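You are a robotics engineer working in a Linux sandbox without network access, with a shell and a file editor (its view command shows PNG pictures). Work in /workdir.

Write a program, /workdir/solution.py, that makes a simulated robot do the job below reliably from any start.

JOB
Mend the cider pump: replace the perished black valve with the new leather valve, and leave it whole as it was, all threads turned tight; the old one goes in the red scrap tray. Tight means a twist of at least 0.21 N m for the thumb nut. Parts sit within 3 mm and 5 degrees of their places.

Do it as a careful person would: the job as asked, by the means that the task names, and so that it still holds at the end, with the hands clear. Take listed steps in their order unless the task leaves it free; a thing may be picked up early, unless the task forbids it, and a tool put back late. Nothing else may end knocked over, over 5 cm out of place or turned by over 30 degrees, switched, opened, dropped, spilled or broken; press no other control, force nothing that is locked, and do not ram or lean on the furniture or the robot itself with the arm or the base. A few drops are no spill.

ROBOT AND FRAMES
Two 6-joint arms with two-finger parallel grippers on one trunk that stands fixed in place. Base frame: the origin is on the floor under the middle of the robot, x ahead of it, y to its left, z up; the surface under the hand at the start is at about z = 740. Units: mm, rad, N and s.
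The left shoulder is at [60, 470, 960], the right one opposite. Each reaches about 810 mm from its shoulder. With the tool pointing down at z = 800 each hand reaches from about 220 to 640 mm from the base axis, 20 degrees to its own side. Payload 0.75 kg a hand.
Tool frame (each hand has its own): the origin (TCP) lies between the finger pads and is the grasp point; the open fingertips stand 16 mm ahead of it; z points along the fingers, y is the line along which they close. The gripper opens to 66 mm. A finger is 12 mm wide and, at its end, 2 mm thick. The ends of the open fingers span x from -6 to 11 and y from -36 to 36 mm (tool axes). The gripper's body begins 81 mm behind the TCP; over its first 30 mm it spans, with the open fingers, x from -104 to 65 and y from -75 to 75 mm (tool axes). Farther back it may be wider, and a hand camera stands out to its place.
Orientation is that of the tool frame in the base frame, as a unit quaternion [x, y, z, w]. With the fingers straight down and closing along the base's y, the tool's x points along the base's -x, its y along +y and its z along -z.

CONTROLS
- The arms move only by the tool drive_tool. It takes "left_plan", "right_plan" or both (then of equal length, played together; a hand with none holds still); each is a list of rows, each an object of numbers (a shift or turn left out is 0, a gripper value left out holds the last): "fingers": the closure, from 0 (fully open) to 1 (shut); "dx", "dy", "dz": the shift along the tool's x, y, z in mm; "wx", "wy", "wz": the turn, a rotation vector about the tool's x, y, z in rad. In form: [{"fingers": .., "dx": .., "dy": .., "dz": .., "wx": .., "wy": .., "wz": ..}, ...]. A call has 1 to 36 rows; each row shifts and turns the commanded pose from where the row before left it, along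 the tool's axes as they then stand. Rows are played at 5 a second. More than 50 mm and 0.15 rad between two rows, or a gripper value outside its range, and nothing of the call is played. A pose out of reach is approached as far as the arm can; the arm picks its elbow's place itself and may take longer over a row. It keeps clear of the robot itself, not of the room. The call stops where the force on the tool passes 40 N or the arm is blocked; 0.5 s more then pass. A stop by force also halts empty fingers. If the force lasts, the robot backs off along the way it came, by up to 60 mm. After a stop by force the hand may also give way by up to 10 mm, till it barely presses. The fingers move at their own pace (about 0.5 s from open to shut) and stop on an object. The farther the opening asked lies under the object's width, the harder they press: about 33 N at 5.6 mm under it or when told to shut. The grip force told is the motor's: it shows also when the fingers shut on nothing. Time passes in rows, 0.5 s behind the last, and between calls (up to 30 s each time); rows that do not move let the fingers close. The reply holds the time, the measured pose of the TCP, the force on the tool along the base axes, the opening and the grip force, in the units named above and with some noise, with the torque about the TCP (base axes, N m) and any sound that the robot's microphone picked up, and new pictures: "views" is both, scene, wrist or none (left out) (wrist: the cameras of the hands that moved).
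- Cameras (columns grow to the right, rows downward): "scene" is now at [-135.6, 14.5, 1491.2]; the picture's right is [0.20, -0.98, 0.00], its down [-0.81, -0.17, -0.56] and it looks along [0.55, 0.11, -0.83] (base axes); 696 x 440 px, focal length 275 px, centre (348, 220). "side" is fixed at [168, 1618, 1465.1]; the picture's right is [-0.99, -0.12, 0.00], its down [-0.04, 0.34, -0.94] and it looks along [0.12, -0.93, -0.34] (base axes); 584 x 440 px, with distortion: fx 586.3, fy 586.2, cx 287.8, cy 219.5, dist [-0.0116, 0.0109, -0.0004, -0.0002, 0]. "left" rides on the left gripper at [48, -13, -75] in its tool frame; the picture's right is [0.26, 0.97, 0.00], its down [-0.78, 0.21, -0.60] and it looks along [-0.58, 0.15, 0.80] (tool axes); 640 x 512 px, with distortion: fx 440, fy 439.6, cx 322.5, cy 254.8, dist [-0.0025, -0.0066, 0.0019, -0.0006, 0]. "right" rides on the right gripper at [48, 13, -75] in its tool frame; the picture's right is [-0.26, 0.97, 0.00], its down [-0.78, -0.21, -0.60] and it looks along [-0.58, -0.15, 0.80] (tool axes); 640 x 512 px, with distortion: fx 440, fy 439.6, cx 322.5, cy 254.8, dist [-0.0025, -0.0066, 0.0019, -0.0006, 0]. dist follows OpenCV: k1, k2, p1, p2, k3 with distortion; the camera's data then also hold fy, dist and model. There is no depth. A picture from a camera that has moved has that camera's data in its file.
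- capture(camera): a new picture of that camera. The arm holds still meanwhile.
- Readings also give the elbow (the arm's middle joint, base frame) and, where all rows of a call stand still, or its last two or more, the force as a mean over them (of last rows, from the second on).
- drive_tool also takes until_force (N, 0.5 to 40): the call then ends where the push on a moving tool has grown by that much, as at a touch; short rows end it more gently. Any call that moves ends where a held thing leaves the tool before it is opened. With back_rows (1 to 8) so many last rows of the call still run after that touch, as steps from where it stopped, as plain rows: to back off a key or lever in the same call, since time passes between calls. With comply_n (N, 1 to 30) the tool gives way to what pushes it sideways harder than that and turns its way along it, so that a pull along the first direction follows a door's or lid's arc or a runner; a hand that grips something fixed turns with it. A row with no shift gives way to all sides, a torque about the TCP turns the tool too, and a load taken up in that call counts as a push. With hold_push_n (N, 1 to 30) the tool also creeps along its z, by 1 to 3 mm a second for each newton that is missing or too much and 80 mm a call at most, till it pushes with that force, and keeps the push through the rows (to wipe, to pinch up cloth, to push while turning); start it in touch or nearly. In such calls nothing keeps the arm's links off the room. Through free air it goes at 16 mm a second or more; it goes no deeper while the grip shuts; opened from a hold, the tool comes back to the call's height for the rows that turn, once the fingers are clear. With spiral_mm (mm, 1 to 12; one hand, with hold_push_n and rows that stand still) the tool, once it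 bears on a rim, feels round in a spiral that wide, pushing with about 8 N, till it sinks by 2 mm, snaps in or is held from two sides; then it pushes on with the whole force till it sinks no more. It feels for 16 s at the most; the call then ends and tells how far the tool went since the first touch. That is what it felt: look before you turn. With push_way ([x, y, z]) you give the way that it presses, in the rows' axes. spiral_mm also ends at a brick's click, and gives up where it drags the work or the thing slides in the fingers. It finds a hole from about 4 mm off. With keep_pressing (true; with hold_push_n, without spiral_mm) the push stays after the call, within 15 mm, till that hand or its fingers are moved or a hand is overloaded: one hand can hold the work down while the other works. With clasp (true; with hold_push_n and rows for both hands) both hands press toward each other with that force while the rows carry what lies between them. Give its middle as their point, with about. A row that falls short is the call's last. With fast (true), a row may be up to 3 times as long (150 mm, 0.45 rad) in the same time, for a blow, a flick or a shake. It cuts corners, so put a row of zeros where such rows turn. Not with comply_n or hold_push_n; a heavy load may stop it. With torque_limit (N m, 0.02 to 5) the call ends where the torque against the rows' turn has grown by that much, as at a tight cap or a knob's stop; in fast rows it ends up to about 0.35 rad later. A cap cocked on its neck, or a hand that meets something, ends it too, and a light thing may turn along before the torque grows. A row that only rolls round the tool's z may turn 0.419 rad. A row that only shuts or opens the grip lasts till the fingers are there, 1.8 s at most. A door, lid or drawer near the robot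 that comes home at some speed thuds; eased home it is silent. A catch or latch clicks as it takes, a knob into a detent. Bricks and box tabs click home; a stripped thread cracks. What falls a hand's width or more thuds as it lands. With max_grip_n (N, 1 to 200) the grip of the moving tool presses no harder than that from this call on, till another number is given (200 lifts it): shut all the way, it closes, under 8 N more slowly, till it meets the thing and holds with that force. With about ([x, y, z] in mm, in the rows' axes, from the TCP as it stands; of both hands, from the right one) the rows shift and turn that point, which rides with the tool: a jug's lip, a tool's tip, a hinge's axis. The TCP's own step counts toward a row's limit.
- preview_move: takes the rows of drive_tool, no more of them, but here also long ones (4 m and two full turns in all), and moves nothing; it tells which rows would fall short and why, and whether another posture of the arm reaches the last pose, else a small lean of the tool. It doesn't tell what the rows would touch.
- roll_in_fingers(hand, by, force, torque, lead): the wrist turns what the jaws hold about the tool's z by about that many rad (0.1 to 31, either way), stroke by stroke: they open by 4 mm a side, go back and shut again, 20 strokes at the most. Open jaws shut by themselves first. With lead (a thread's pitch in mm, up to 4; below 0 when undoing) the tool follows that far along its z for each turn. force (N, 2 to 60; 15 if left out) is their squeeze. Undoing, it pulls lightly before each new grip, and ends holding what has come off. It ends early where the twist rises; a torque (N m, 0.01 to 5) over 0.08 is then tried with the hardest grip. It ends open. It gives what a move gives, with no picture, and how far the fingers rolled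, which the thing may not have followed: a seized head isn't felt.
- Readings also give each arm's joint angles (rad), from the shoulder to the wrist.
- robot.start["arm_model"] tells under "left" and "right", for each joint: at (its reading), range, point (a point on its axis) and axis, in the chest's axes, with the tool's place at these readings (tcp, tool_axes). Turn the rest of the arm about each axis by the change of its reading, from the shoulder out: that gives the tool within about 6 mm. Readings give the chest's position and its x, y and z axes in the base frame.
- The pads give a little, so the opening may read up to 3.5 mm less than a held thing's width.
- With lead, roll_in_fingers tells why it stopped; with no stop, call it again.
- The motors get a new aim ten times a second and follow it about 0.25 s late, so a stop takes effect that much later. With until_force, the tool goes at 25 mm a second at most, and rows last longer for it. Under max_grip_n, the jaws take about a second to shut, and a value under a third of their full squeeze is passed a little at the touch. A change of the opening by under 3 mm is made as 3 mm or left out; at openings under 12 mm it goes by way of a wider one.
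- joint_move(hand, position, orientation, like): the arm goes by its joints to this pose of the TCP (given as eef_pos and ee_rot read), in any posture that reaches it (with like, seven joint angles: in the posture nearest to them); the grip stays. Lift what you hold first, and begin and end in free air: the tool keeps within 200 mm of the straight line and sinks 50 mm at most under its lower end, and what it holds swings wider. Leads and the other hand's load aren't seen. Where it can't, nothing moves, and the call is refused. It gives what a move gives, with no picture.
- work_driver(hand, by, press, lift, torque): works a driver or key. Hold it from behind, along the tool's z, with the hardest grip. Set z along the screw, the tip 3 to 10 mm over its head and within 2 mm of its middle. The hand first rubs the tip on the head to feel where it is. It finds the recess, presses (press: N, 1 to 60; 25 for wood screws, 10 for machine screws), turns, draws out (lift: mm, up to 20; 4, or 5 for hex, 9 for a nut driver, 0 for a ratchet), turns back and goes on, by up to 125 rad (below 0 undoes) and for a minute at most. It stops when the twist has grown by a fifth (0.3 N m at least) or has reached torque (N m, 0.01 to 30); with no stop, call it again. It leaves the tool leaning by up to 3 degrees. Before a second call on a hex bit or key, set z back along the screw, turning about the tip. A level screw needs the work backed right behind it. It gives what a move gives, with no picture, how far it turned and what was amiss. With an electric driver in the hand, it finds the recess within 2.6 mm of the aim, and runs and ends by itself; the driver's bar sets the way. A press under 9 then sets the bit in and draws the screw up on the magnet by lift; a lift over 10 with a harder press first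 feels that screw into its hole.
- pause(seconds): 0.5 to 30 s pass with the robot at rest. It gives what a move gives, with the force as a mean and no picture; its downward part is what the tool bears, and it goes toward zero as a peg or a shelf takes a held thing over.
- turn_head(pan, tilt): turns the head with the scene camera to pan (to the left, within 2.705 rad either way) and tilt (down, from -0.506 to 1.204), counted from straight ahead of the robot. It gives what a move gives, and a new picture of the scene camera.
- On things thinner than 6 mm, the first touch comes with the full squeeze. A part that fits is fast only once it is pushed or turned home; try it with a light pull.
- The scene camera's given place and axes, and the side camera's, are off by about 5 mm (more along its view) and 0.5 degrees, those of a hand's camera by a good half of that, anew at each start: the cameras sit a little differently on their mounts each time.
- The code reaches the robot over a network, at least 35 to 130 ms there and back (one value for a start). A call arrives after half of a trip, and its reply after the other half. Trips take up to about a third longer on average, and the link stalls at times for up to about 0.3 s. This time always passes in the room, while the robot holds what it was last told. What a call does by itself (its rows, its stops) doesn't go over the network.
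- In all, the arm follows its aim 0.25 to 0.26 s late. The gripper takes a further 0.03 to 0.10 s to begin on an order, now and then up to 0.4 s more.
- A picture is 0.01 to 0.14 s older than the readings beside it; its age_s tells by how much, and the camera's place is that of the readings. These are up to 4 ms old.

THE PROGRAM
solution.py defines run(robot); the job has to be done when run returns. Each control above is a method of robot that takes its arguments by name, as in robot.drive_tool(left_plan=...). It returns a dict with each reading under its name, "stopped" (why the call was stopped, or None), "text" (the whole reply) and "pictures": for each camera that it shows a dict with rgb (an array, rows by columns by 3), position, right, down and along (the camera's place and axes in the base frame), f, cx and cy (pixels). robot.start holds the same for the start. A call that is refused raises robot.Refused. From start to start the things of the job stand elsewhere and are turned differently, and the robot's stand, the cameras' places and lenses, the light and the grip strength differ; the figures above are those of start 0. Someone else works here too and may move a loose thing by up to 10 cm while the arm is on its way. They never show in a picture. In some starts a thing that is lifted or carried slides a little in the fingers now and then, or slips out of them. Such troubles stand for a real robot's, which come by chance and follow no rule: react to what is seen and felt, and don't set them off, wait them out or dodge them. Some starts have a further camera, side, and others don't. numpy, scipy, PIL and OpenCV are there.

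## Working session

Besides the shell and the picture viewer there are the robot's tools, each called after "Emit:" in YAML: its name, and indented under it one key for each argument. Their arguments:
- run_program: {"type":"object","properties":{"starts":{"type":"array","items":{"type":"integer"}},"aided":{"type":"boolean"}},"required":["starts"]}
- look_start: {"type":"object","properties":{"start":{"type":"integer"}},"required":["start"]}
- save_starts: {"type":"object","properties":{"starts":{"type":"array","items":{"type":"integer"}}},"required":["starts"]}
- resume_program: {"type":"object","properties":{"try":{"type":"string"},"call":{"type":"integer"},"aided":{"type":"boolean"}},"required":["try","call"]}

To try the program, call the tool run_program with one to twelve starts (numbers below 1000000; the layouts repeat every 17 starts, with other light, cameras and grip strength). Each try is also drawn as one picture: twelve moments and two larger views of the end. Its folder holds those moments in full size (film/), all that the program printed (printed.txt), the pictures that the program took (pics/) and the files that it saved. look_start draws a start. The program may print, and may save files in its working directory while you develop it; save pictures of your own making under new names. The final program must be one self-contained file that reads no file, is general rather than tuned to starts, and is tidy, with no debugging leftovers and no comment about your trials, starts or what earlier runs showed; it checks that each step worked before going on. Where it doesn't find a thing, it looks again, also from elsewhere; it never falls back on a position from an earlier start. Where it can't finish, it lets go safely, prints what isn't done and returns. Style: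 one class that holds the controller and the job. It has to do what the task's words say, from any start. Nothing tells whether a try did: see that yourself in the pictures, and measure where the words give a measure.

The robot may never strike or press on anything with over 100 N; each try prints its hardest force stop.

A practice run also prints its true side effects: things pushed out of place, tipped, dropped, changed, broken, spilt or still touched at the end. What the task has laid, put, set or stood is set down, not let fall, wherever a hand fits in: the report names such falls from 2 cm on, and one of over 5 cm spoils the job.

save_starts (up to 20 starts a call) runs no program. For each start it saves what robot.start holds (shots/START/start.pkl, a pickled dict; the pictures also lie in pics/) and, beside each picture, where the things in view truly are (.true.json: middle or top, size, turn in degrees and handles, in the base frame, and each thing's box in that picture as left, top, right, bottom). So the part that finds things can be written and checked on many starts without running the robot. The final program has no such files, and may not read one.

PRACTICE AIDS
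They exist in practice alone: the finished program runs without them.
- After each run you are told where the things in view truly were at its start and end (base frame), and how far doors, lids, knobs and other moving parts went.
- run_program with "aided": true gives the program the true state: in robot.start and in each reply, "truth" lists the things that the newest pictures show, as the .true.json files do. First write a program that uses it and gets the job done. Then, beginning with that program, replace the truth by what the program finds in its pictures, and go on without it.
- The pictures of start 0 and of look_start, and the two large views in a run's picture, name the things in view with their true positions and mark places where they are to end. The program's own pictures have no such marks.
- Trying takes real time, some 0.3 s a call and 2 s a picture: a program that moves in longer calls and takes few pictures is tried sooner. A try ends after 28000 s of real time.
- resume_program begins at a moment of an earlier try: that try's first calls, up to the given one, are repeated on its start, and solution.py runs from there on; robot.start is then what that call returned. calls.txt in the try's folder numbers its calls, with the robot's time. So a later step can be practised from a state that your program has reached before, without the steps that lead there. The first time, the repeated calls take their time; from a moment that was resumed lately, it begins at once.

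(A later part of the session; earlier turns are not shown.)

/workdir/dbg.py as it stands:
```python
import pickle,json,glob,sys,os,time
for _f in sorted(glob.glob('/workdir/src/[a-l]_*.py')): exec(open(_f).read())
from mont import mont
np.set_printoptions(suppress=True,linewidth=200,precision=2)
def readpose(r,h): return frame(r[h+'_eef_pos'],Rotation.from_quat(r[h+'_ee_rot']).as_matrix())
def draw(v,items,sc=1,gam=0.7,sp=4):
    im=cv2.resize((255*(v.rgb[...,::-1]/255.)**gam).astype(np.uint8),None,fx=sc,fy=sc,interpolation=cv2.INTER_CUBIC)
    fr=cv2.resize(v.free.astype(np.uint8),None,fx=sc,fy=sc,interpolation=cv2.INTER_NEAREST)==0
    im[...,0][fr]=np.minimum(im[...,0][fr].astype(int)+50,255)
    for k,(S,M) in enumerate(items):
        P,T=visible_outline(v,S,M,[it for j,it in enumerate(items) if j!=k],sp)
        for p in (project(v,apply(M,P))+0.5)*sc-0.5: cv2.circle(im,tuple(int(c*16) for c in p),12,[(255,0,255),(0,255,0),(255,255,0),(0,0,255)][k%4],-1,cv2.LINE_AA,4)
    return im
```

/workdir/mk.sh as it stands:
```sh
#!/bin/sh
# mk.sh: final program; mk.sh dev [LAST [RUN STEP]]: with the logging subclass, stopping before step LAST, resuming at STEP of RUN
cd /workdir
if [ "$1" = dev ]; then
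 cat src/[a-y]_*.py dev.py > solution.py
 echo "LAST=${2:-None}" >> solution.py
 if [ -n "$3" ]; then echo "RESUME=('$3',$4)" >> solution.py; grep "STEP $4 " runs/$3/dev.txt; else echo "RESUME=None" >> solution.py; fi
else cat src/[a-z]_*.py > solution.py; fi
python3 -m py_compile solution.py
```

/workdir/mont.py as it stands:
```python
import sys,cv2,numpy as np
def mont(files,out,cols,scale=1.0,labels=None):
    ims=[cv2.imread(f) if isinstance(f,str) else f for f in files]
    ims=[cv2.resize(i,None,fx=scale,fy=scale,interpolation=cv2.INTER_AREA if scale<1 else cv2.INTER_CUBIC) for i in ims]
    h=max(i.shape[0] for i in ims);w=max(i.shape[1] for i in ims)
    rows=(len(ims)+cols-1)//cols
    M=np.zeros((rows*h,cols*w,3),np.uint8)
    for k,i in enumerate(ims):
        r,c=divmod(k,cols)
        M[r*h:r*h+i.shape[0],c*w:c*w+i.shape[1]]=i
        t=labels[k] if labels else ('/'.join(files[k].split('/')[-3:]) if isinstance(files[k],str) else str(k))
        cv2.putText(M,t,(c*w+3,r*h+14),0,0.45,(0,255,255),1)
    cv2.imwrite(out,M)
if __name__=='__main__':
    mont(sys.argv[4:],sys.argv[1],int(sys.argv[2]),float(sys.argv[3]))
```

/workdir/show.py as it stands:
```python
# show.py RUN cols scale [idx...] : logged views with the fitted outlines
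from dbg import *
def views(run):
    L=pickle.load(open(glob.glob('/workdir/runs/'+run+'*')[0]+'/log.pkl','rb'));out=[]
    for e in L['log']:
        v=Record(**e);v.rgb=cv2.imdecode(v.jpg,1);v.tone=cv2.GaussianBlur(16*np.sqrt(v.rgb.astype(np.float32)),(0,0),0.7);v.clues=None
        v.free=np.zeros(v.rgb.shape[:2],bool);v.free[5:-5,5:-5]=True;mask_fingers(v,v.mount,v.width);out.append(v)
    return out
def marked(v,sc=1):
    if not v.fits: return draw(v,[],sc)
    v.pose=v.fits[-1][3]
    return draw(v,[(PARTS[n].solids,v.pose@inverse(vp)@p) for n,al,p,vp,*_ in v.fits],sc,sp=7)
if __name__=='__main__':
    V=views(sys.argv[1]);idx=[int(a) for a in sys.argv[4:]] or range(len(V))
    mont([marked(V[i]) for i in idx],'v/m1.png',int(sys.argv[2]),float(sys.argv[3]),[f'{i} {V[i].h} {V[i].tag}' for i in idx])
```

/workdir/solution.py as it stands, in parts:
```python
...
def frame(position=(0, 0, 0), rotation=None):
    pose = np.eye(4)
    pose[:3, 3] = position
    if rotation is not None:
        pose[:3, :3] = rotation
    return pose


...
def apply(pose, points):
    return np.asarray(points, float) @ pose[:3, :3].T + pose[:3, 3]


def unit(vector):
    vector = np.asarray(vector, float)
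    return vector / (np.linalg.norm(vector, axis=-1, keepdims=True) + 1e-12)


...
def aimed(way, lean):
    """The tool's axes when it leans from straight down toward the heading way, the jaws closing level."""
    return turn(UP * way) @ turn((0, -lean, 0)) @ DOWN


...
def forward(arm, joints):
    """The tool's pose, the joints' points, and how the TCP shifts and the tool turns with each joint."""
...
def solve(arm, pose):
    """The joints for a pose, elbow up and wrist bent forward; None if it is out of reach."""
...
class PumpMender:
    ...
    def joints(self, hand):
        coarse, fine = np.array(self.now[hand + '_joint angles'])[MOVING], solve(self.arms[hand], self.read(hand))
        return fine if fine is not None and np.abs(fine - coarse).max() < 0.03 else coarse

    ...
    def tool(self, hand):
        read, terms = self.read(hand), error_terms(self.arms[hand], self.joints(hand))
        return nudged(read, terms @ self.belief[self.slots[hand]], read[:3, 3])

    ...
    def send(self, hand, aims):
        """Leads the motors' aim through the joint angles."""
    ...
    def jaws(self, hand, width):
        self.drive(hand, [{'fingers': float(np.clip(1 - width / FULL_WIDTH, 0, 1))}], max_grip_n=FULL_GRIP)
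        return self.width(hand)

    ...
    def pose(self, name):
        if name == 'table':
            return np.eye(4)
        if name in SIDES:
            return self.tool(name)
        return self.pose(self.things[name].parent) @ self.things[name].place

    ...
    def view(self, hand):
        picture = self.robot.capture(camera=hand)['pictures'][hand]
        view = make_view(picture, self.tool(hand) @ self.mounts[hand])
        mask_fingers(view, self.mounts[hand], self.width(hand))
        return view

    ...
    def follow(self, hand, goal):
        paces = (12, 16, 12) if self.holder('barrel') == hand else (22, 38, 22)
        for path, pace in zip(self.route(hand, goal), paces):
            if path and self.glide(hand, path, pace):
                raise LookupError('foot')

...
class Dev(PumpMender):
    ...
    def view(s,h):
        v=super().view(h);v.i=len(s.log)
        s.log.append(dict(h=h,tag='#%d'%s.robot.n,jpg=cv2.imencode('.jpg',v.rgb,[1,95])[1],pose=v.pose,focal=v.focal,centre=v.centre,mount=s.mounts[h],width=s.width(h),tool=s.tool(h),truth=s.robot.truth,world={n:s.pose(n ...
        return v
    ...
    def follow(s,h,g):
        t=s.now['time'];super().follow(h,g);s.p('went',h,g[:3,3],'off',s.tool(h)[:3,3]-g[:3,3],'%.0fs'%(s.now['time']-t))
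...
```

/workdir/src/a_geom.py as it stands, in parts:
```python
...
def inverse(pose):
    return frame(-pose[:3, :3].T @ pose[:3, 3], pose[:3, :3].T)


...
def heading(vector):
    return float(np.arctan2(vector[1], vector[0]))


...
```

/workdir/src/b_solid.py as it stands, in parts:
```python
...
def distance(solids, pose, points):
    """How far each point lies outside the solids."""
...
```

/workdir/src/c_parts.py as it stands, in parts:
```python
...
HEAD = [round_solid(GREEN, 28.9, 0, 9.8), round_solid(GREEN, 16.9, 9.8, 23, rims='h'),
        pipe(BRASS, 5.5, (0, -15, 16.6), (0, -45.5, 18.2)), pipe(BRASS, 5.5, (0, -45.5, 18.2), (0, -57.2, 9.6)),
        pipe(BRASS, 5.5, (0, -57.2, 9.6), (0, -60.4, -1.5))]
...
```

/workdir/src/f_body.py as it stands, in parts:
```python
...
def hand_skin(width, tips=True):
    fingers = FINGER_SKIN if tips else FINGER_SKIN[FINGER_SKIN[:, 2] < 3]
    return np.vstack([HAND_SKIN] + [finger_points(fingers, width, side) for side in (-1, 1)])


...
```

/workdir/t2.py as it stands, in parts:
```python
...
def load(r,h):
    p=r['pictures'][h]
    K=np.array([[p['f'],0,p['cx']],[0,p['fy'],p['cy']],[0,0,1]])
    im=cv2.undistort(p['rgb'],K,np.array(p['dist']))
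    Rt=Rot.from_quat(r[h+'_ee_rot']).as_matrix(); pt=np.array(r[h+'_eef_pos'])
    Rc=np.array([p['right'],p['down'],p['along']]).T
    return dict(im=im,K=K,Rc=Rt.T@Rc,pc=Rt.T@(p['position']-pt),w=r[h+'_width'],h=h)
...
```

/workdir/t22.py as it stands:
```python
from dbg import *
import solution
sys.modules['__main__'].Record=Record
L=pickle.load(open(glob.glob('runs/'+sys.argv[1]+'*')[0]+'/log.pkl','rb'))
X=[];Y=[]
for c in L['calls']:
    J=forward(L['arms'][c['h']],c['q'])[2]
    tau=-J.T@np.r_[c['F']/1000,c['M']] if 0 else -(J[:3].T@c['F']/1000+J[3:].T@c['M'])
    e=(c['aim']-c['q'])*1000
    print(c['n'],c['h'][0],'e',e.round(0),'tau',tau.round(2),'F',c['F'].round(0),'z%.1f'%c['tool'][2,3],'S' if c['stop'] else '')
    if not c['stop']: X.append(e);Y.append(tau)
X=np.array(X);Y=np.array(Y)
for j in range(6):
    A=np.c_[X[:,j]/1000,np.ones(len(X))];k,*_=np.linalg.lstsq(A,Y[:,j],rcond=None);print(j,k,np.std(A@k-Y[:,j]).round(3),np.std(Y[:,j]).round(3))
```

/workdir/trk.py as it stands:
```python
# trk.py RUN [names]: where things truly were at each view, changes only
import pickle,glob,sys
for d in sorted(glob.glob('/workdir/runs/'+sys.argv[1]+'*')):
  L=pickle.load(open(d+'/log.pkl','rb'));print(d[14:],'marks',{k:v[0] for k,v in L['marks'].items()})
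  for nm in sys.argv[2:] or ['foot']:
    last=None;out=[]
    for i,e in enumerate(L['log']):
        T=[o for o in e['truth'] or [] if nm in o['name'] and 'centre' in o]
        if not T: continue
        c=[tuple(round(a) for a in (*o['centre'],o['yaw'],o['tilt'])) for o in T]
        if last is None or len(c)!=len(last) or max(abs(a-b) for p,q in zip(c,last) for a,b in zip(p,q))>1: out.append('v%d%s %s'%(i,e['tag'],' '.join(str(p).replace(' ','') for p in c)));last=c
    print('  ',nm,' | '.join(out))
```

```bash
cd /workdir; python3 t22.py 032 | tail -26; python3 trk.py 032 barrel head foot
```

```text
318 r e [ -6.   2.   3. -14.  -8.   7.] tau [-0.1  0.4 -0.6 -0.2 -0.7 -0. ] F [-3. -4.  1.] z864.5 
319 r e [ -6.   3.   2. -13.   1.   8.] tau [-0.1  0.2 -0.8 -0.2 -0.5 -0. ] F [-2. -5.  1.] z864.2 
320 r e [ -7.   3.   0. -11.  -0.   3.] tau [ 0.1  0.7 -0.7 -0.3 -0.7 -0.1] F [-3. -6.  2.] z864.3 
321 r e [ -1.   3.   1. -12.  -1.   6.] tau [ 0.4 -0.  -0.5 -0.1 -0.6 -0. ] F [-1. -3.  0.] z864.2 
322 r e [ -0.   1.   6. -20.   0.  15.] tau [ 0.7  1.  -0.5 -0.2 -0.9 -0.1] F [-2. -6.  2.] z863.9 
323 r e [ -1.  -8.   8. -14.  -0.   5.] tau [-0.5 -0.2  0.1  0.1 -0.  -0.1] F [-1.  1. -1.] z864.0 
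324 r e [ -0. -15.   9.  -9.   1.  -4.] tau [-1.  -2.  -0.2 -0.   0.9 -0.1] F [ 1.  5. -4.] z864.0 
325 r e [ -0. -23.  10.  -4.   0. -13.] tau [-1.6 -2.4  0.6  0.2  1.8 -0.1] F [ 3. 11. -6.] z864.0 
327 r e [  0. -28.   9.  -5.   0. -15.] tau [-1.4 -2.9  0.3  0.1  1.7 -0.1] F [ 3. 10. -7.] z864.0 
328 r e [  0. -32.   4.  -2.   1. -21.] tau [-1.7 -3.6  0.3  0.2  2.  -0.1] F [ 4. 13. -8.] z864.4 
329 r e [  0. -38.   7. -11.   2. -13.] tau [-1.2 -4.9 -0.5 -0.2  2.  -0.2] F [  4.  12. -10.] z864.3 
331 r e [  0. -44.   7. -13.   2. -16.] tau [-1.4 -6.1 -0.7 -0.2  2.4 -0.2] F [  5.  14. -12.] z864.4 
332 r e [  0. -48.   5. -13.   4. -21.] tau [-1.  -6.9 -1.3 -0.5  2.4 -0.2] F [  5.  13. -14.] z864.7 
333 r e [ -0. -55.   6. -13.   4. -25.] tau [-1.4 -7.4 -1.4 -0.6  2.6 -0.3] F [  4.  14. -14.] z864.8 
335 r e [ -1. -62.   7. -11.   3. -30.] tau [-0.9 -7.7 -1.1 -0.5  2.9 -0.3] F [  7.  17. -15.] z864.9 
336 r e [ -1. -67.   7.  -9.   3. -34.] tau [-1.8 -7.8 -0.6 -0.4  3.3 -0.3] F [  6.  19. -16.] z865.1 
337 r e [ -1. -72.   4.  -4.   6. -42.] tau [-1.7 -8.  -0.5 -0.4  3.4 -0.4] F [  7.  20. -17.] z865.2 
339 r e [ -2. -80.   6.  -6.   4. -43.] tau [-2.  -8.9 -0.5 -0.4  3.9 -0.4] F [  8.  23. -18.] z865.4 
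340 r e [ -1. -84.   3.  -2.   7. -50.] tau [-3.  -9.6 -0.4 -0.4  4.5 -0.5] F [  8.  26. -20.] z865.5 
341 r e [ -2. -91.   4.   2.   6. -56.] tau [ -3.5 -10.1   0.3  -0.3   5.4  -0.5] F [ 10.  31. -22.] z865.7 
0 [51.2 -0.6] 1.15 1.172
1 [115.   -0.1] 0.643 3.814
2 [29.5 -0.6] 0.533 0.554
3 [ 2.  -0.2] 0.229 0.23
4 [225.8   0.8] 1.605 1.894
5 [ 7.4 -0.1] 0.044 0.155
032_start9 marks {0: 0, 1: 22, 2: 174, 3: 304}
   barrel v0#309 (366,125,836,-77,0) | v3#330 (366,123,836,-77,0) | v5#338 (364,123,836,-77,1)
   head v0#309 (348,120,899,-77,0) | v6#342 (347,120,899,-77,2)
   foot v0#309 (366,124,822,-77,0)
```

```bash
cd /workdir && cat > x1.py <<'E'

def xclamp(s,hand,name):
    arm=s.arms[hand];a0=s.motors[hand].aim.copy();aim=forward(arm,a0)[0];up=aim[:3,:3]@s.tool(hand)[2,:3]
    print('q',s.joints(hand).round(2).tolist(),s.now[hand+'_elbow'])
    def go(z): return s.send(hand,[solve(arm,frame(up*z)@aim)])
    for z in (6,12,0,-8,0): go(z)
    s.jaws(hand,0)
    for z in (10,20,30,40): go(z)
    print(s.now['text'])
    s.jaws(hand,60);s.jaws(hand,66)
    raise RuntimeError('x')
Dev.clamp=xclamp
Dev.let_go=lambda s:None
E
sh mk.sh dev 4 030_start9 3; cat x1.py >> solution.py
```

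```text
  #304 t493 === STEP 3 barrel
```

Emit:
resume_program:
  try: "030_start9"
  call: 304
  aided: true

```text
start 9: the program ran to its end; ended at 528 s after 29 calls; force stops 0; side effects: cp head is still touched; picture: runs/033_start9/film.png
truly, at the start (base frame, mm): cider pump foot middle [377.0, 117.0, 822.0], turned -83.0 degrees; new leather valve middle [450.0, 490.0, 753.0], turned -90.0 degrees; copper barrel middle [377.0, 117.0, 836.0], turned -83.0 degrees; pump plunger middle [377.0, 117.0, 875.0], turned -83.0 degrees; pump head middle [359.0, 115.0, 899.0], turned -83.0 degrees; thumb nut middle [371.0, 174.0, 905.0], turned -83.0 degrees; thumb nut middle [384.0, 59.0, 905.0], turned -83.0 degrees; plunger grip middle [377.0, 117.0, 946.0], turned -83.0 degrees; red scrap tray top [514.0, -104.0, 744.0], turned -76.0 degrees; white spares dish middle [450.0, 490.0, 746.0], turned -90.0 degrees; pump leaflet middle [694.0, 260.0, 873.0], turned -79.0 degrees; red scrap tray middle [514.0, -104.0, 752.0], turned -76.0 degrees
truly, at the end (base frame, mm): cider pump foot middle [366.0, 124.0, 822.0], turned -77.0 degrees; new leather valve middle [450.0, 490.0, 753.0], turned -90.0 degrees; copper barrel middle [366.0, 123.0, 836.0], turned -76.0 degrees; pump plunger middle [366.0, 124.0, 876.0], turned -73.0 degrees; pump head middle [348.0, 121.0, 901.0], turned -77.0 degrees; thumb nut middle [445.0, 321.0, 749.0], turned 91.0 degrees; thumb nut middle [353.0, 320.0, 749.0], turned 144.0 degrees; plunger grip middle [365.0, 127.0, 946.0], turned -73.0 degrees; red scrap tray top [514.0, -104.0, 744.0], turned -76.0 degrees; red scrap tray middle [514.0, -104.0, 752.0], turned -76.0 degrees; pump leaflet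 middle [694.0, 260.0, 873.0], turned -79.0 degrees; white spares dish middle [450.0, 490.0, 746.0], turned -90.0 degrees
t528 Stopped, as x. Not done: lift off the barrel, plunger and head | steps done: 0
```

```bash
cd /workdir; python3 t22.py 033 | tail -20 | head -14; grep -A25 "^q " runs/033*/dev.txt | cut -c1-300
```

```text
320 r e [ -2.   3.  -1. -10.   7.   3.] tau [ 0.3  0.7 -0.1 -0.1 -0.3 -0.1] F [-1. -3.  2.] z864.7 
321 r e [ -1.   2.   1. -12.   3.  10.] tau [ 0.2  0.3 -0.5 -0.1 -0.6 -0. ] F [-2. -4.  1.] z864.5 
322 r e [ -1. -12.   4.  -9.   3.   3.] tau [-1.2 -1.8  0.1  0.1  0.9  0.1] F [ 1.  6. -4.] z863.5 
323 r e [ -0. -25.   7. -12.   1.   6.] tau [-0.1 -3.  -0.3 -0.1  1.   0. ] F [ 3.  7. -6.] z862.2 
324 r e [ -0.   0.   3. -20.   3.   3.] tau [-0.5 -0.4 -0.  -0.2  0.1 -0.2] F [-1.  1. -1.] z863.8 
325 r e [  2.   8.  -0. -14.   4.  11.] tau [ 0.5  1.2 -0.5 -0.2 -0.8 -0.1] F [-2. -6.  3.] z860.0 
326 r e [  2. -10.   3.  -3.   2.   0.] tau [-0.5 -0.4  0.2  0.1  0.6  0. ] F [ 1.  2. -1.] z859.3 
327 r e [ 1. -9.  1. -3.  2.  1.] tau [-1.1  0.9  1.2  0.3  0.5 -0.1] F [0. 4. 1.] z859.4 
328 r e [  1. -27.   4.   4.   1. -14.] tau [-1.1 -1.7  1.2  0.5  1.5 -0.1] F [ 4. 11. -5.] z859.4 
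329 r e [  1. -42.   7.  -2.   4. -19.] tau [-1.1 -4.7  0.4  0.1  2.4 -0.1] F [  6.  16. -10.] z859.8 
330 r e [  0. -56.   5.  -0.   7. -32.] tau [-1.8 -5.8  0.1 -0.1  2.9 -0.3] F [  5.  17. -13.] z860.3 
331 r e [ -0. -71.   5.   3.   8. -44.] tau [-1.9 -7.   0.1 -0.2  3.4 -0.4] F [  7.  20. -15.] z860.7 
332 r e [ -3. -41.   6. -18.   2. -13.] tau [-1.5 -5.8 -1.9 -0.7  1.8 -0.1] F [  1.   8. -10.] z878.2 
333 r e [ -5. -41.   7. -28.   0. -14.] tau [-0.5 -1.1 -0.2 -0.   0.4  0. ] F [ 0.  2. -2.] z877.2 
q [1.32, 0.92, 1.24, -1.64, 0.79, 2.03] [128.0, -204.0, 1094.0]
time: 525.5
left_eef_pos: [301.7, 382.3, 1066.0]
left_ee_rot: [0.014, 1.0, 0.007, 0.014]
left_contact_force: [0.8, -0.7, 0.1]
left_wrist_torque: [-0.02, -0.02, 0.02]
left_width: 38.1
left_gripper_force: 0.1
left_joint angles: [0.367, -0.351, 0.0, 1.909, -0.023, 1.562, 0.339]
left_elbow: [16.1, 487.1, 1262.1]
right_eef_pos: [356.3, 118.7, 855.4]
right_ee_rot: [-0.197, 0.808, 0.116, 0.543]
right_contact_force: [6.9, 20.4, -15.1]
right_wrist_torque: [0.5, -0.1, -0.14]
right_width: 54.8
right_gripper_force: 32.6
right_joint angles: [1.321, 0.913, 0.0, 1.236, -1.576, 0.784, 1.977]
right_elbow: [127.8, -205.1, 1096.0]
right joints allow a turn about the tool's z of: [1.047, -4.887]
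chest position: [0.1, 0.3, 959.9]
chest axes: [[1.0, 0.0, -0.0002], [0.0, 1.0, -0.0003], [0.0002, 0.0003, 1.0]]
Stopped, as x. Not done: lift off the barrel, plunger and head
```

```bash
cd /workdir && cat > x1.py <<'E'

def xclamp(s,hand,name):
    tgt=apply(s.pose('head'),(0,-62,5));mount=s.mounts['left'];s.jaws('left',66)
    for way,lean,d in ((-1.3,0.0,230),(-1.75,0.0,230),(-1.45,0.7,220)):
        axes=aimed(way,lean);tool=frame(tgt-axes@(mount[:3,:3]@unit((0,-.1,1))*d+mount[:3,3]),axes)
        s.follow('left',tool);s.view('left')
    s.view('right')
    raise RuntimeError('x')
Dev.clamp=xclamp
Dev.let_go=lambda s:None
E
sh mk.sh dev 4 030_start9 3; cat x1.py >> solution.py
```

```text
  #304 t493 === STEP 3 barrel
```

Emit:
resume_program:
  try: "030_start9"
  call: 304
  aided: true

```text
start 9: the program ran to its end; ended at 520 s after 20 calls; force stops 0; side effects: cp head is still touched; picture: runs/034_start9/film.png
truly, at the start (base frame, mm): cider pump foot middle [377.0, 117.0, 822.0], turned -83.0 degrees; new leather valve middle [450.0, 490.0, 753.0], turned -90.0 degrees; copper barrel middle [377.0, 117.0, 836.0], turned -83.0 degrees; pump plunger middle [377.0, 117.0, 875.0], turned -83.0 degrees; pump head middle [359.0, 115.0, 899.0], turned -83.0 degrees; thumb nut middle [371.0, 174.0, 905.0], turned -83.0 degrees; thumb nut middle [384.0, 59.0, 905.0], turned -83.0 degrees; plunger grip middle [377.0, 117.0, 946.0], turned -83.0 degrees; red scrap tray top [514.0, -104.0, 744.0], turned -76.0 degrees; white spares dish middle [450.0, 490.0, 746.0], turned -90.0 degrees; pump leaflet middle [694.0, 260.0, 873.0], turned -79.0 degrees; red scrap tray middle [514.0, -104.0, 752.0], turned -76.0 degrees
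truly, at the end (base frame, mm): cider pump foot middle [366.0, 124.0, 822.0], turned -77.0 degrees; new leather valve middle [450.0, 490.0, 753.0], turned -90.0 degrees; copper barrel middle [367.0, 125.0, 836.0], turned -77.0 degrees; pump plunger middle [366.0, 125.0, 875.0], turned -76.0 degrees; pump head middle [348.0, 120.0, 899.0], turned -77.0 degrees; thumb nut middle [445.0, 321.0, 749.0], turned 91.0 degrees; thumb nut middle [353.0, 320.0, 749.0], turned 144.0 degrees; plunger grip middle [366.0, 125.0, 946.0], turned -76.0 degrees; red scrap tray top [514.0, -104.0, 744.0], turned -76.0 degrees; red scrap tray middle [514.0, -104.0, 752.0], turned -76.0 degrees; pump leaflet middle [694.0, 260.0, 873.0], turned -79.0 degrees; white spares dish middle [450.0, 490.0, 746.0], turned -90.0 degrees
t520 Stopped, as x. Not done: lift off the barrel, plunger and head | steps done: 0
```

```bash
cd /workdir; python3 show.py 034 2 1 2 3 4 5
```

```text
(no output)
```

View /workdir/v/m1.png

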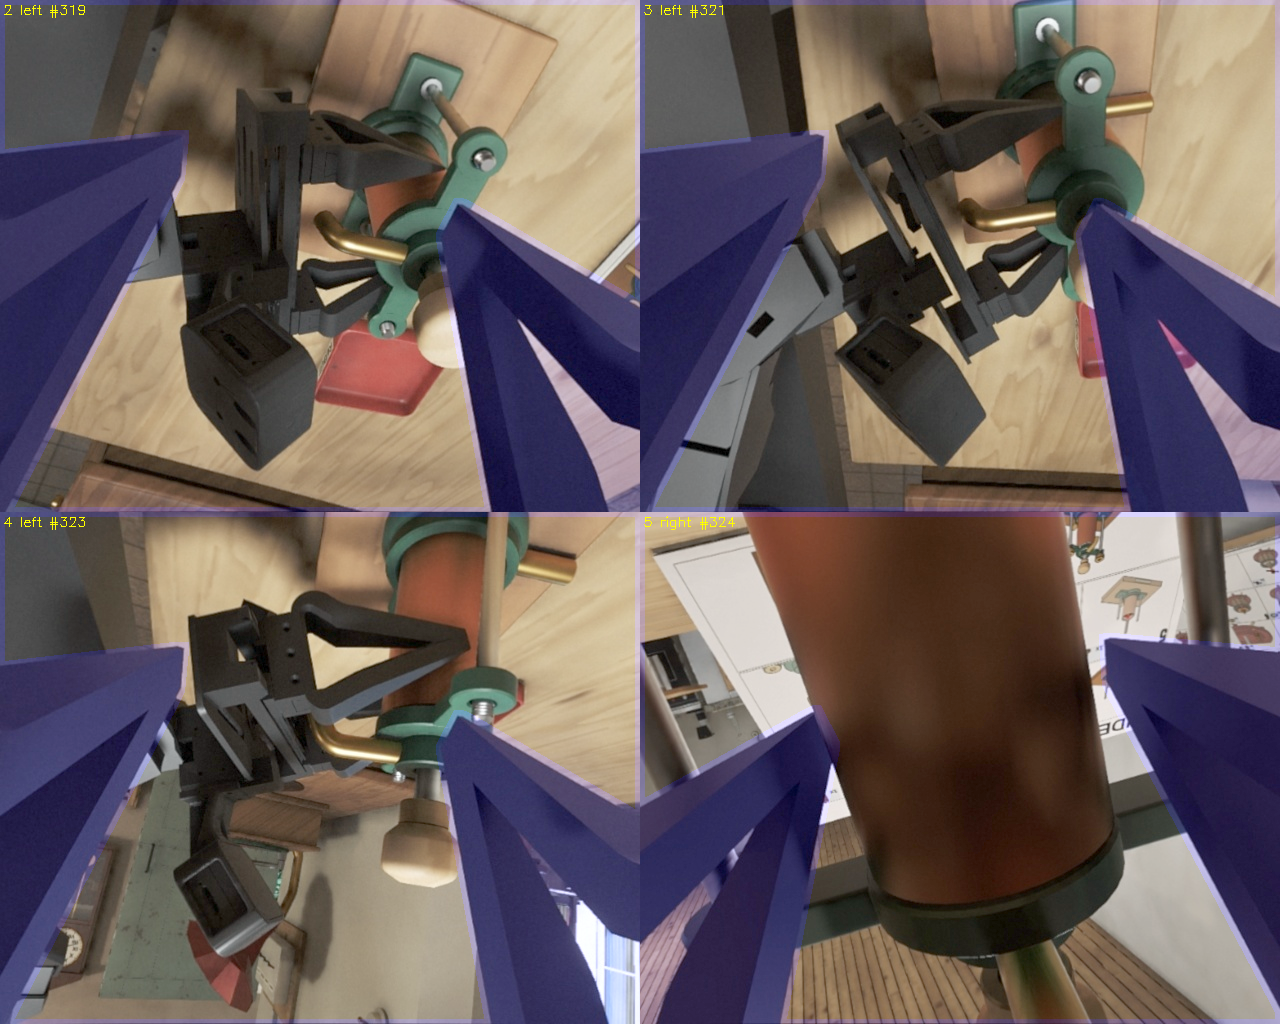

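```bash
cd /workdir && cat > t23.py <<'E'
from show import *
for run,i in (('034',5),('030_start0',40),('030_start3',39),('030_start8',40),('030_start13',-1)):
    V=views(run)
    if run!='034': i=[k for k,v in enumerate(V) if any(f[0]=='barrel' and f[1] for f in v.fits)][0]
    v=V[i];H=v.world['head'];T=v.tool
    rel=inverse(H)@T
    print(run,'tool in head',rel[:3,3],'way',heading(rel[:3,2])-np.pi/2,'w',v.width)
    P=hand_skin(v.width);
    for k,s in enumerate(HEAD):
        d=distance([s],np.eye(4),apply(rel,P));print('   ',k,d.min().round(1),P[d.argmin()],end='')
    print('\n   spout in tool',apply(inverse(rel),[(0,-45.5,18.2),(0,-57.2,9.6),(0,-60.4,-1.5)]).round(1).tolist())
print([o for o in v.truth if 'head' in o['name']])
E
python3 t23.py
```

```text
034 tool in head [  0.3   -5.69 -21.26] way 0.23174427786089602 w 65.9
    0 9.6 [-13.04 -35.39 -14.4 ]    1 25.0 [-13.04 -35.39 -14.4 ]    2 22.9 [-27.    37.68 -50.33]    3 12.1 [-12.6   13.24 -74.  ]    4 11.0 [-12.6   13.24 -74.  ]    5 16.5 [-9.45 41.   -4.13]    6 12.0 [-9.45 34.36 -4.13]    7 1.0 [-14.84 -46.78 -19.53]    8 1.0 [-14.84 -46.78 -19.53]
   spout in tool [[-24.0, 9.6, -49.8], [-12.0, 12.2, -57.6], [-0.5, 12.9, -56.7]]
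030_start0 tool in head [  0.55  -4.29 -21.29] way 0.12755259478469116 w 54.8
    0 5.5 [-13.04  29.84 -14.4 ]    1 20.8 [-14.84  30.35 -19.53]    2 20.9 [-21.5   32.13 -50.33]    3 9.8 [-12.6    4.41 -74.  ]    4 9.2 [-12.6    4.41 -74.  ]    5 16.1 [-11.24  37.38  -9.27]    6 8.4 [-11.24  29.33  -9.27]    7 7.4 [-14.84 -41.22 -19.53]    8 3.5 [-14.84 -41.22 -19.53]
   spout in tool [[-23.0, 5.9, -51.9], [-11.0, 7.3, -59.8], [0.6, 7.7, -59.0]]
030_start3 tool in head [ -0.86  -5.16 -22.16] way -0.16494992043418955 w 54.8
    0 6.4 [-13.04  29.84 -14.4 ]    1 21.7 [-14.84  30.35 -19.53]    2 19.4 [-27.   -32.13 -50.33]    3 11.1 [-12.6   -4.41 -74.  ]    4 10.0 [-12.6  -13.24 -74.  ]    5 6.6 [-14.84  41.22 -19.53]    6 2.9 [-14.84  41.22 -19.53]    7 18.2 [-11.24 -37.38  -9.27]    8 10.3 [-11.24 -29.33  -9.27]
   spout in tool [[-24.1, -7.4, -51.2], [-12.0, -9.4, -59.0], [-0.5, -9.9, -58.1]]
030_start8 tool in head [ -0.36  -4.69 -20.79] way -0.07873778599507375 w 55.2
    0 5.2 [-13.04  30.04 -14.4 ]    1 20.6 [-13.04  30.04 -14.4 ]    2 21.5 [-21.    -4.41 -74.  ]    3 9.7 [-12.6   -4.41 -74.  ]    4 9.2 [ -4.2   -4.41 -74.  ]    5 9.2 [-14.84  41.42 -19.53]    6 3.6 [-13.04  39.5  -14.4 ]    7 14.5 [-13.04 -39.5  -14.4 ]    8 7.7 [-11.24 -29.53  -9.27]
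   spout in tool [[-22.1, -3.4, -51.8], [-9.9, -4.4, -59.7], [1.6, -4.8, -58.7]]
030_start13 tool in head [ -1.37  -5.01 -22.14] way -0.26700526708296235 w 54.7
    0 6.4 [-13.04 -29.79 -14.4 ]    1 21.8 [-14.84 -30.3  -19.53]    2 14.9 [-27.   -32.08 -50.33]    3 11.5 [-16.   -31.44 -60.6 ]    4 10.6 [ -5.   -31.44 -60.6 ]    5 3.1 [-17.15  42.97 -24.67]    6 1.6 [-17.15  42.97 -24.67]    7 21.3 [ -9.45 -35.4   -4.13]    8 12.0 [-11.24 -29.28  -9.27]
   spout in tool [[-24.7, -12.0, -50.1], [-12.8, -15.1, -57.8], [-1.3, -15.9, -56.9]]
[{'name': 'pump head', 'centre': [402.0, -43.0, 899.0], 'size': [140.0, 94.0, 27.0], 'yaw': -46.0, 'tilt': 4, 'foot_top_z': [882.0, 916.0]}]
```

```bash
cd /workdir && cat > t24.py <<'E'
from dbg import *
C=[]
for r in sys.argv[1:]:
    L=pickle.load(open(glob.glob('runs/'+r+'*')[0]+'/log.pkl','rb'));C+=[(c,L['arms'][c['h']]) for c in L['calls'] if not c['stop']]
def H(c,arm,hyp):
    T,P,J=forward(arm,c['q']);J=J.copy();J[:3]/=1000
    if hyp=='full': return -np.linalg.inv(J.T)[:3]
    if hyp=='pinv': return -np.linalg.pinv(J[:3].T)
    if hyp=='first3': return -np.c_[np.linalg.inv(J[:3,:3].T),np.zeros((3,3))]
for hyp in ('full','pinv','first3'):
    A=np.vstack([np.hstack([H(c,a,hyp)*(c['aim']-c['q']),H(c,a,hyp)]) for c,a in C]);y=np.concatenate([c['F'] for c,a in C])
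    k=np.linalg.lstsq(A,y,rcond=None)[0];print(hyp,k,np.std(A@k-y).round(2),np.std(y).round(2))
E
python3 t24.py 031 032 033 034
```

```text
full [ 22.21 106.36  43.47 -47.08 -11.82   5.31  -0.03  -0.22  -0.47  -0.65   0.06  -0.19] 2.06 7.47
pinv [    119.73     131.42      62.42      88.42      13.53 -117294.44      -0.43      -0.95       0.12      -1.9        0.72   -4321.28] 2.35 7.47
first3 [ 32.52 102.62  44.45  -0.    -0.    -0.    -0.31  -0.9   -1.03   0.     0.     0.  ] 2.37 7.47
```

```bash
cd /workdir; ls; wc -l src/*.py; cat mk.sh
```

```text
V.pkl
__pycache__
dbg.py
dev.py
e1.py
errs.pkl
errs2.pkl
exp.py
exp_base.py
fing.pkl
lay.py
mk.sh
mock.py
mont.py
pics
rep.py
runs
shots
show.py
solution.py
src
src_old
start0
t1.py
t10.py
t11.py
t12.py
t13.py
t14.py
t15.py
t16.py
t17.py
t18.py
t19.py
t2.py
t20.py
t21.py
t22.py
t23.py
t24.py
t3.py
t4.py
t5.py
t6.py
t7.py
t8.py
t9.py
trk.py
v
x1.py
   76 src/a_geom.py
  144 src/b_solid.py
   70 src/c_parts.py
  273 src/d_view.py
  135 src/e_arm.py
   63 src/f_body.py
  196 src/m_core.py
  136 src/n_world.py
  164 src/o_plan.py
  404 src/p_job.py
    4 src/z_run.py
 1665 total
#!/bin/sh
# mk.sh: final program; mk.sh dev [LAST [RUN STEP]]: with the logging subclass, stopping before step LAST, resuming at STEP of RUN
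cd /workdir
if [ "$1" = dev ]; then
 cat src/[a-y]_*.py dev.py > solution.py
 echo "LAST=${2:-None}" >> solution.py
 if [ -n "$3" ]; then echo "RESUME=('$3',$4)" >> solution.py; grep "STEP $4 " runs/$3/dev.txt; else echo "RESUME=None" >> solution.py; fi
else cat src/[a-z]_*.py > solution.py; fi
python3 -m py_compile solution.py
```

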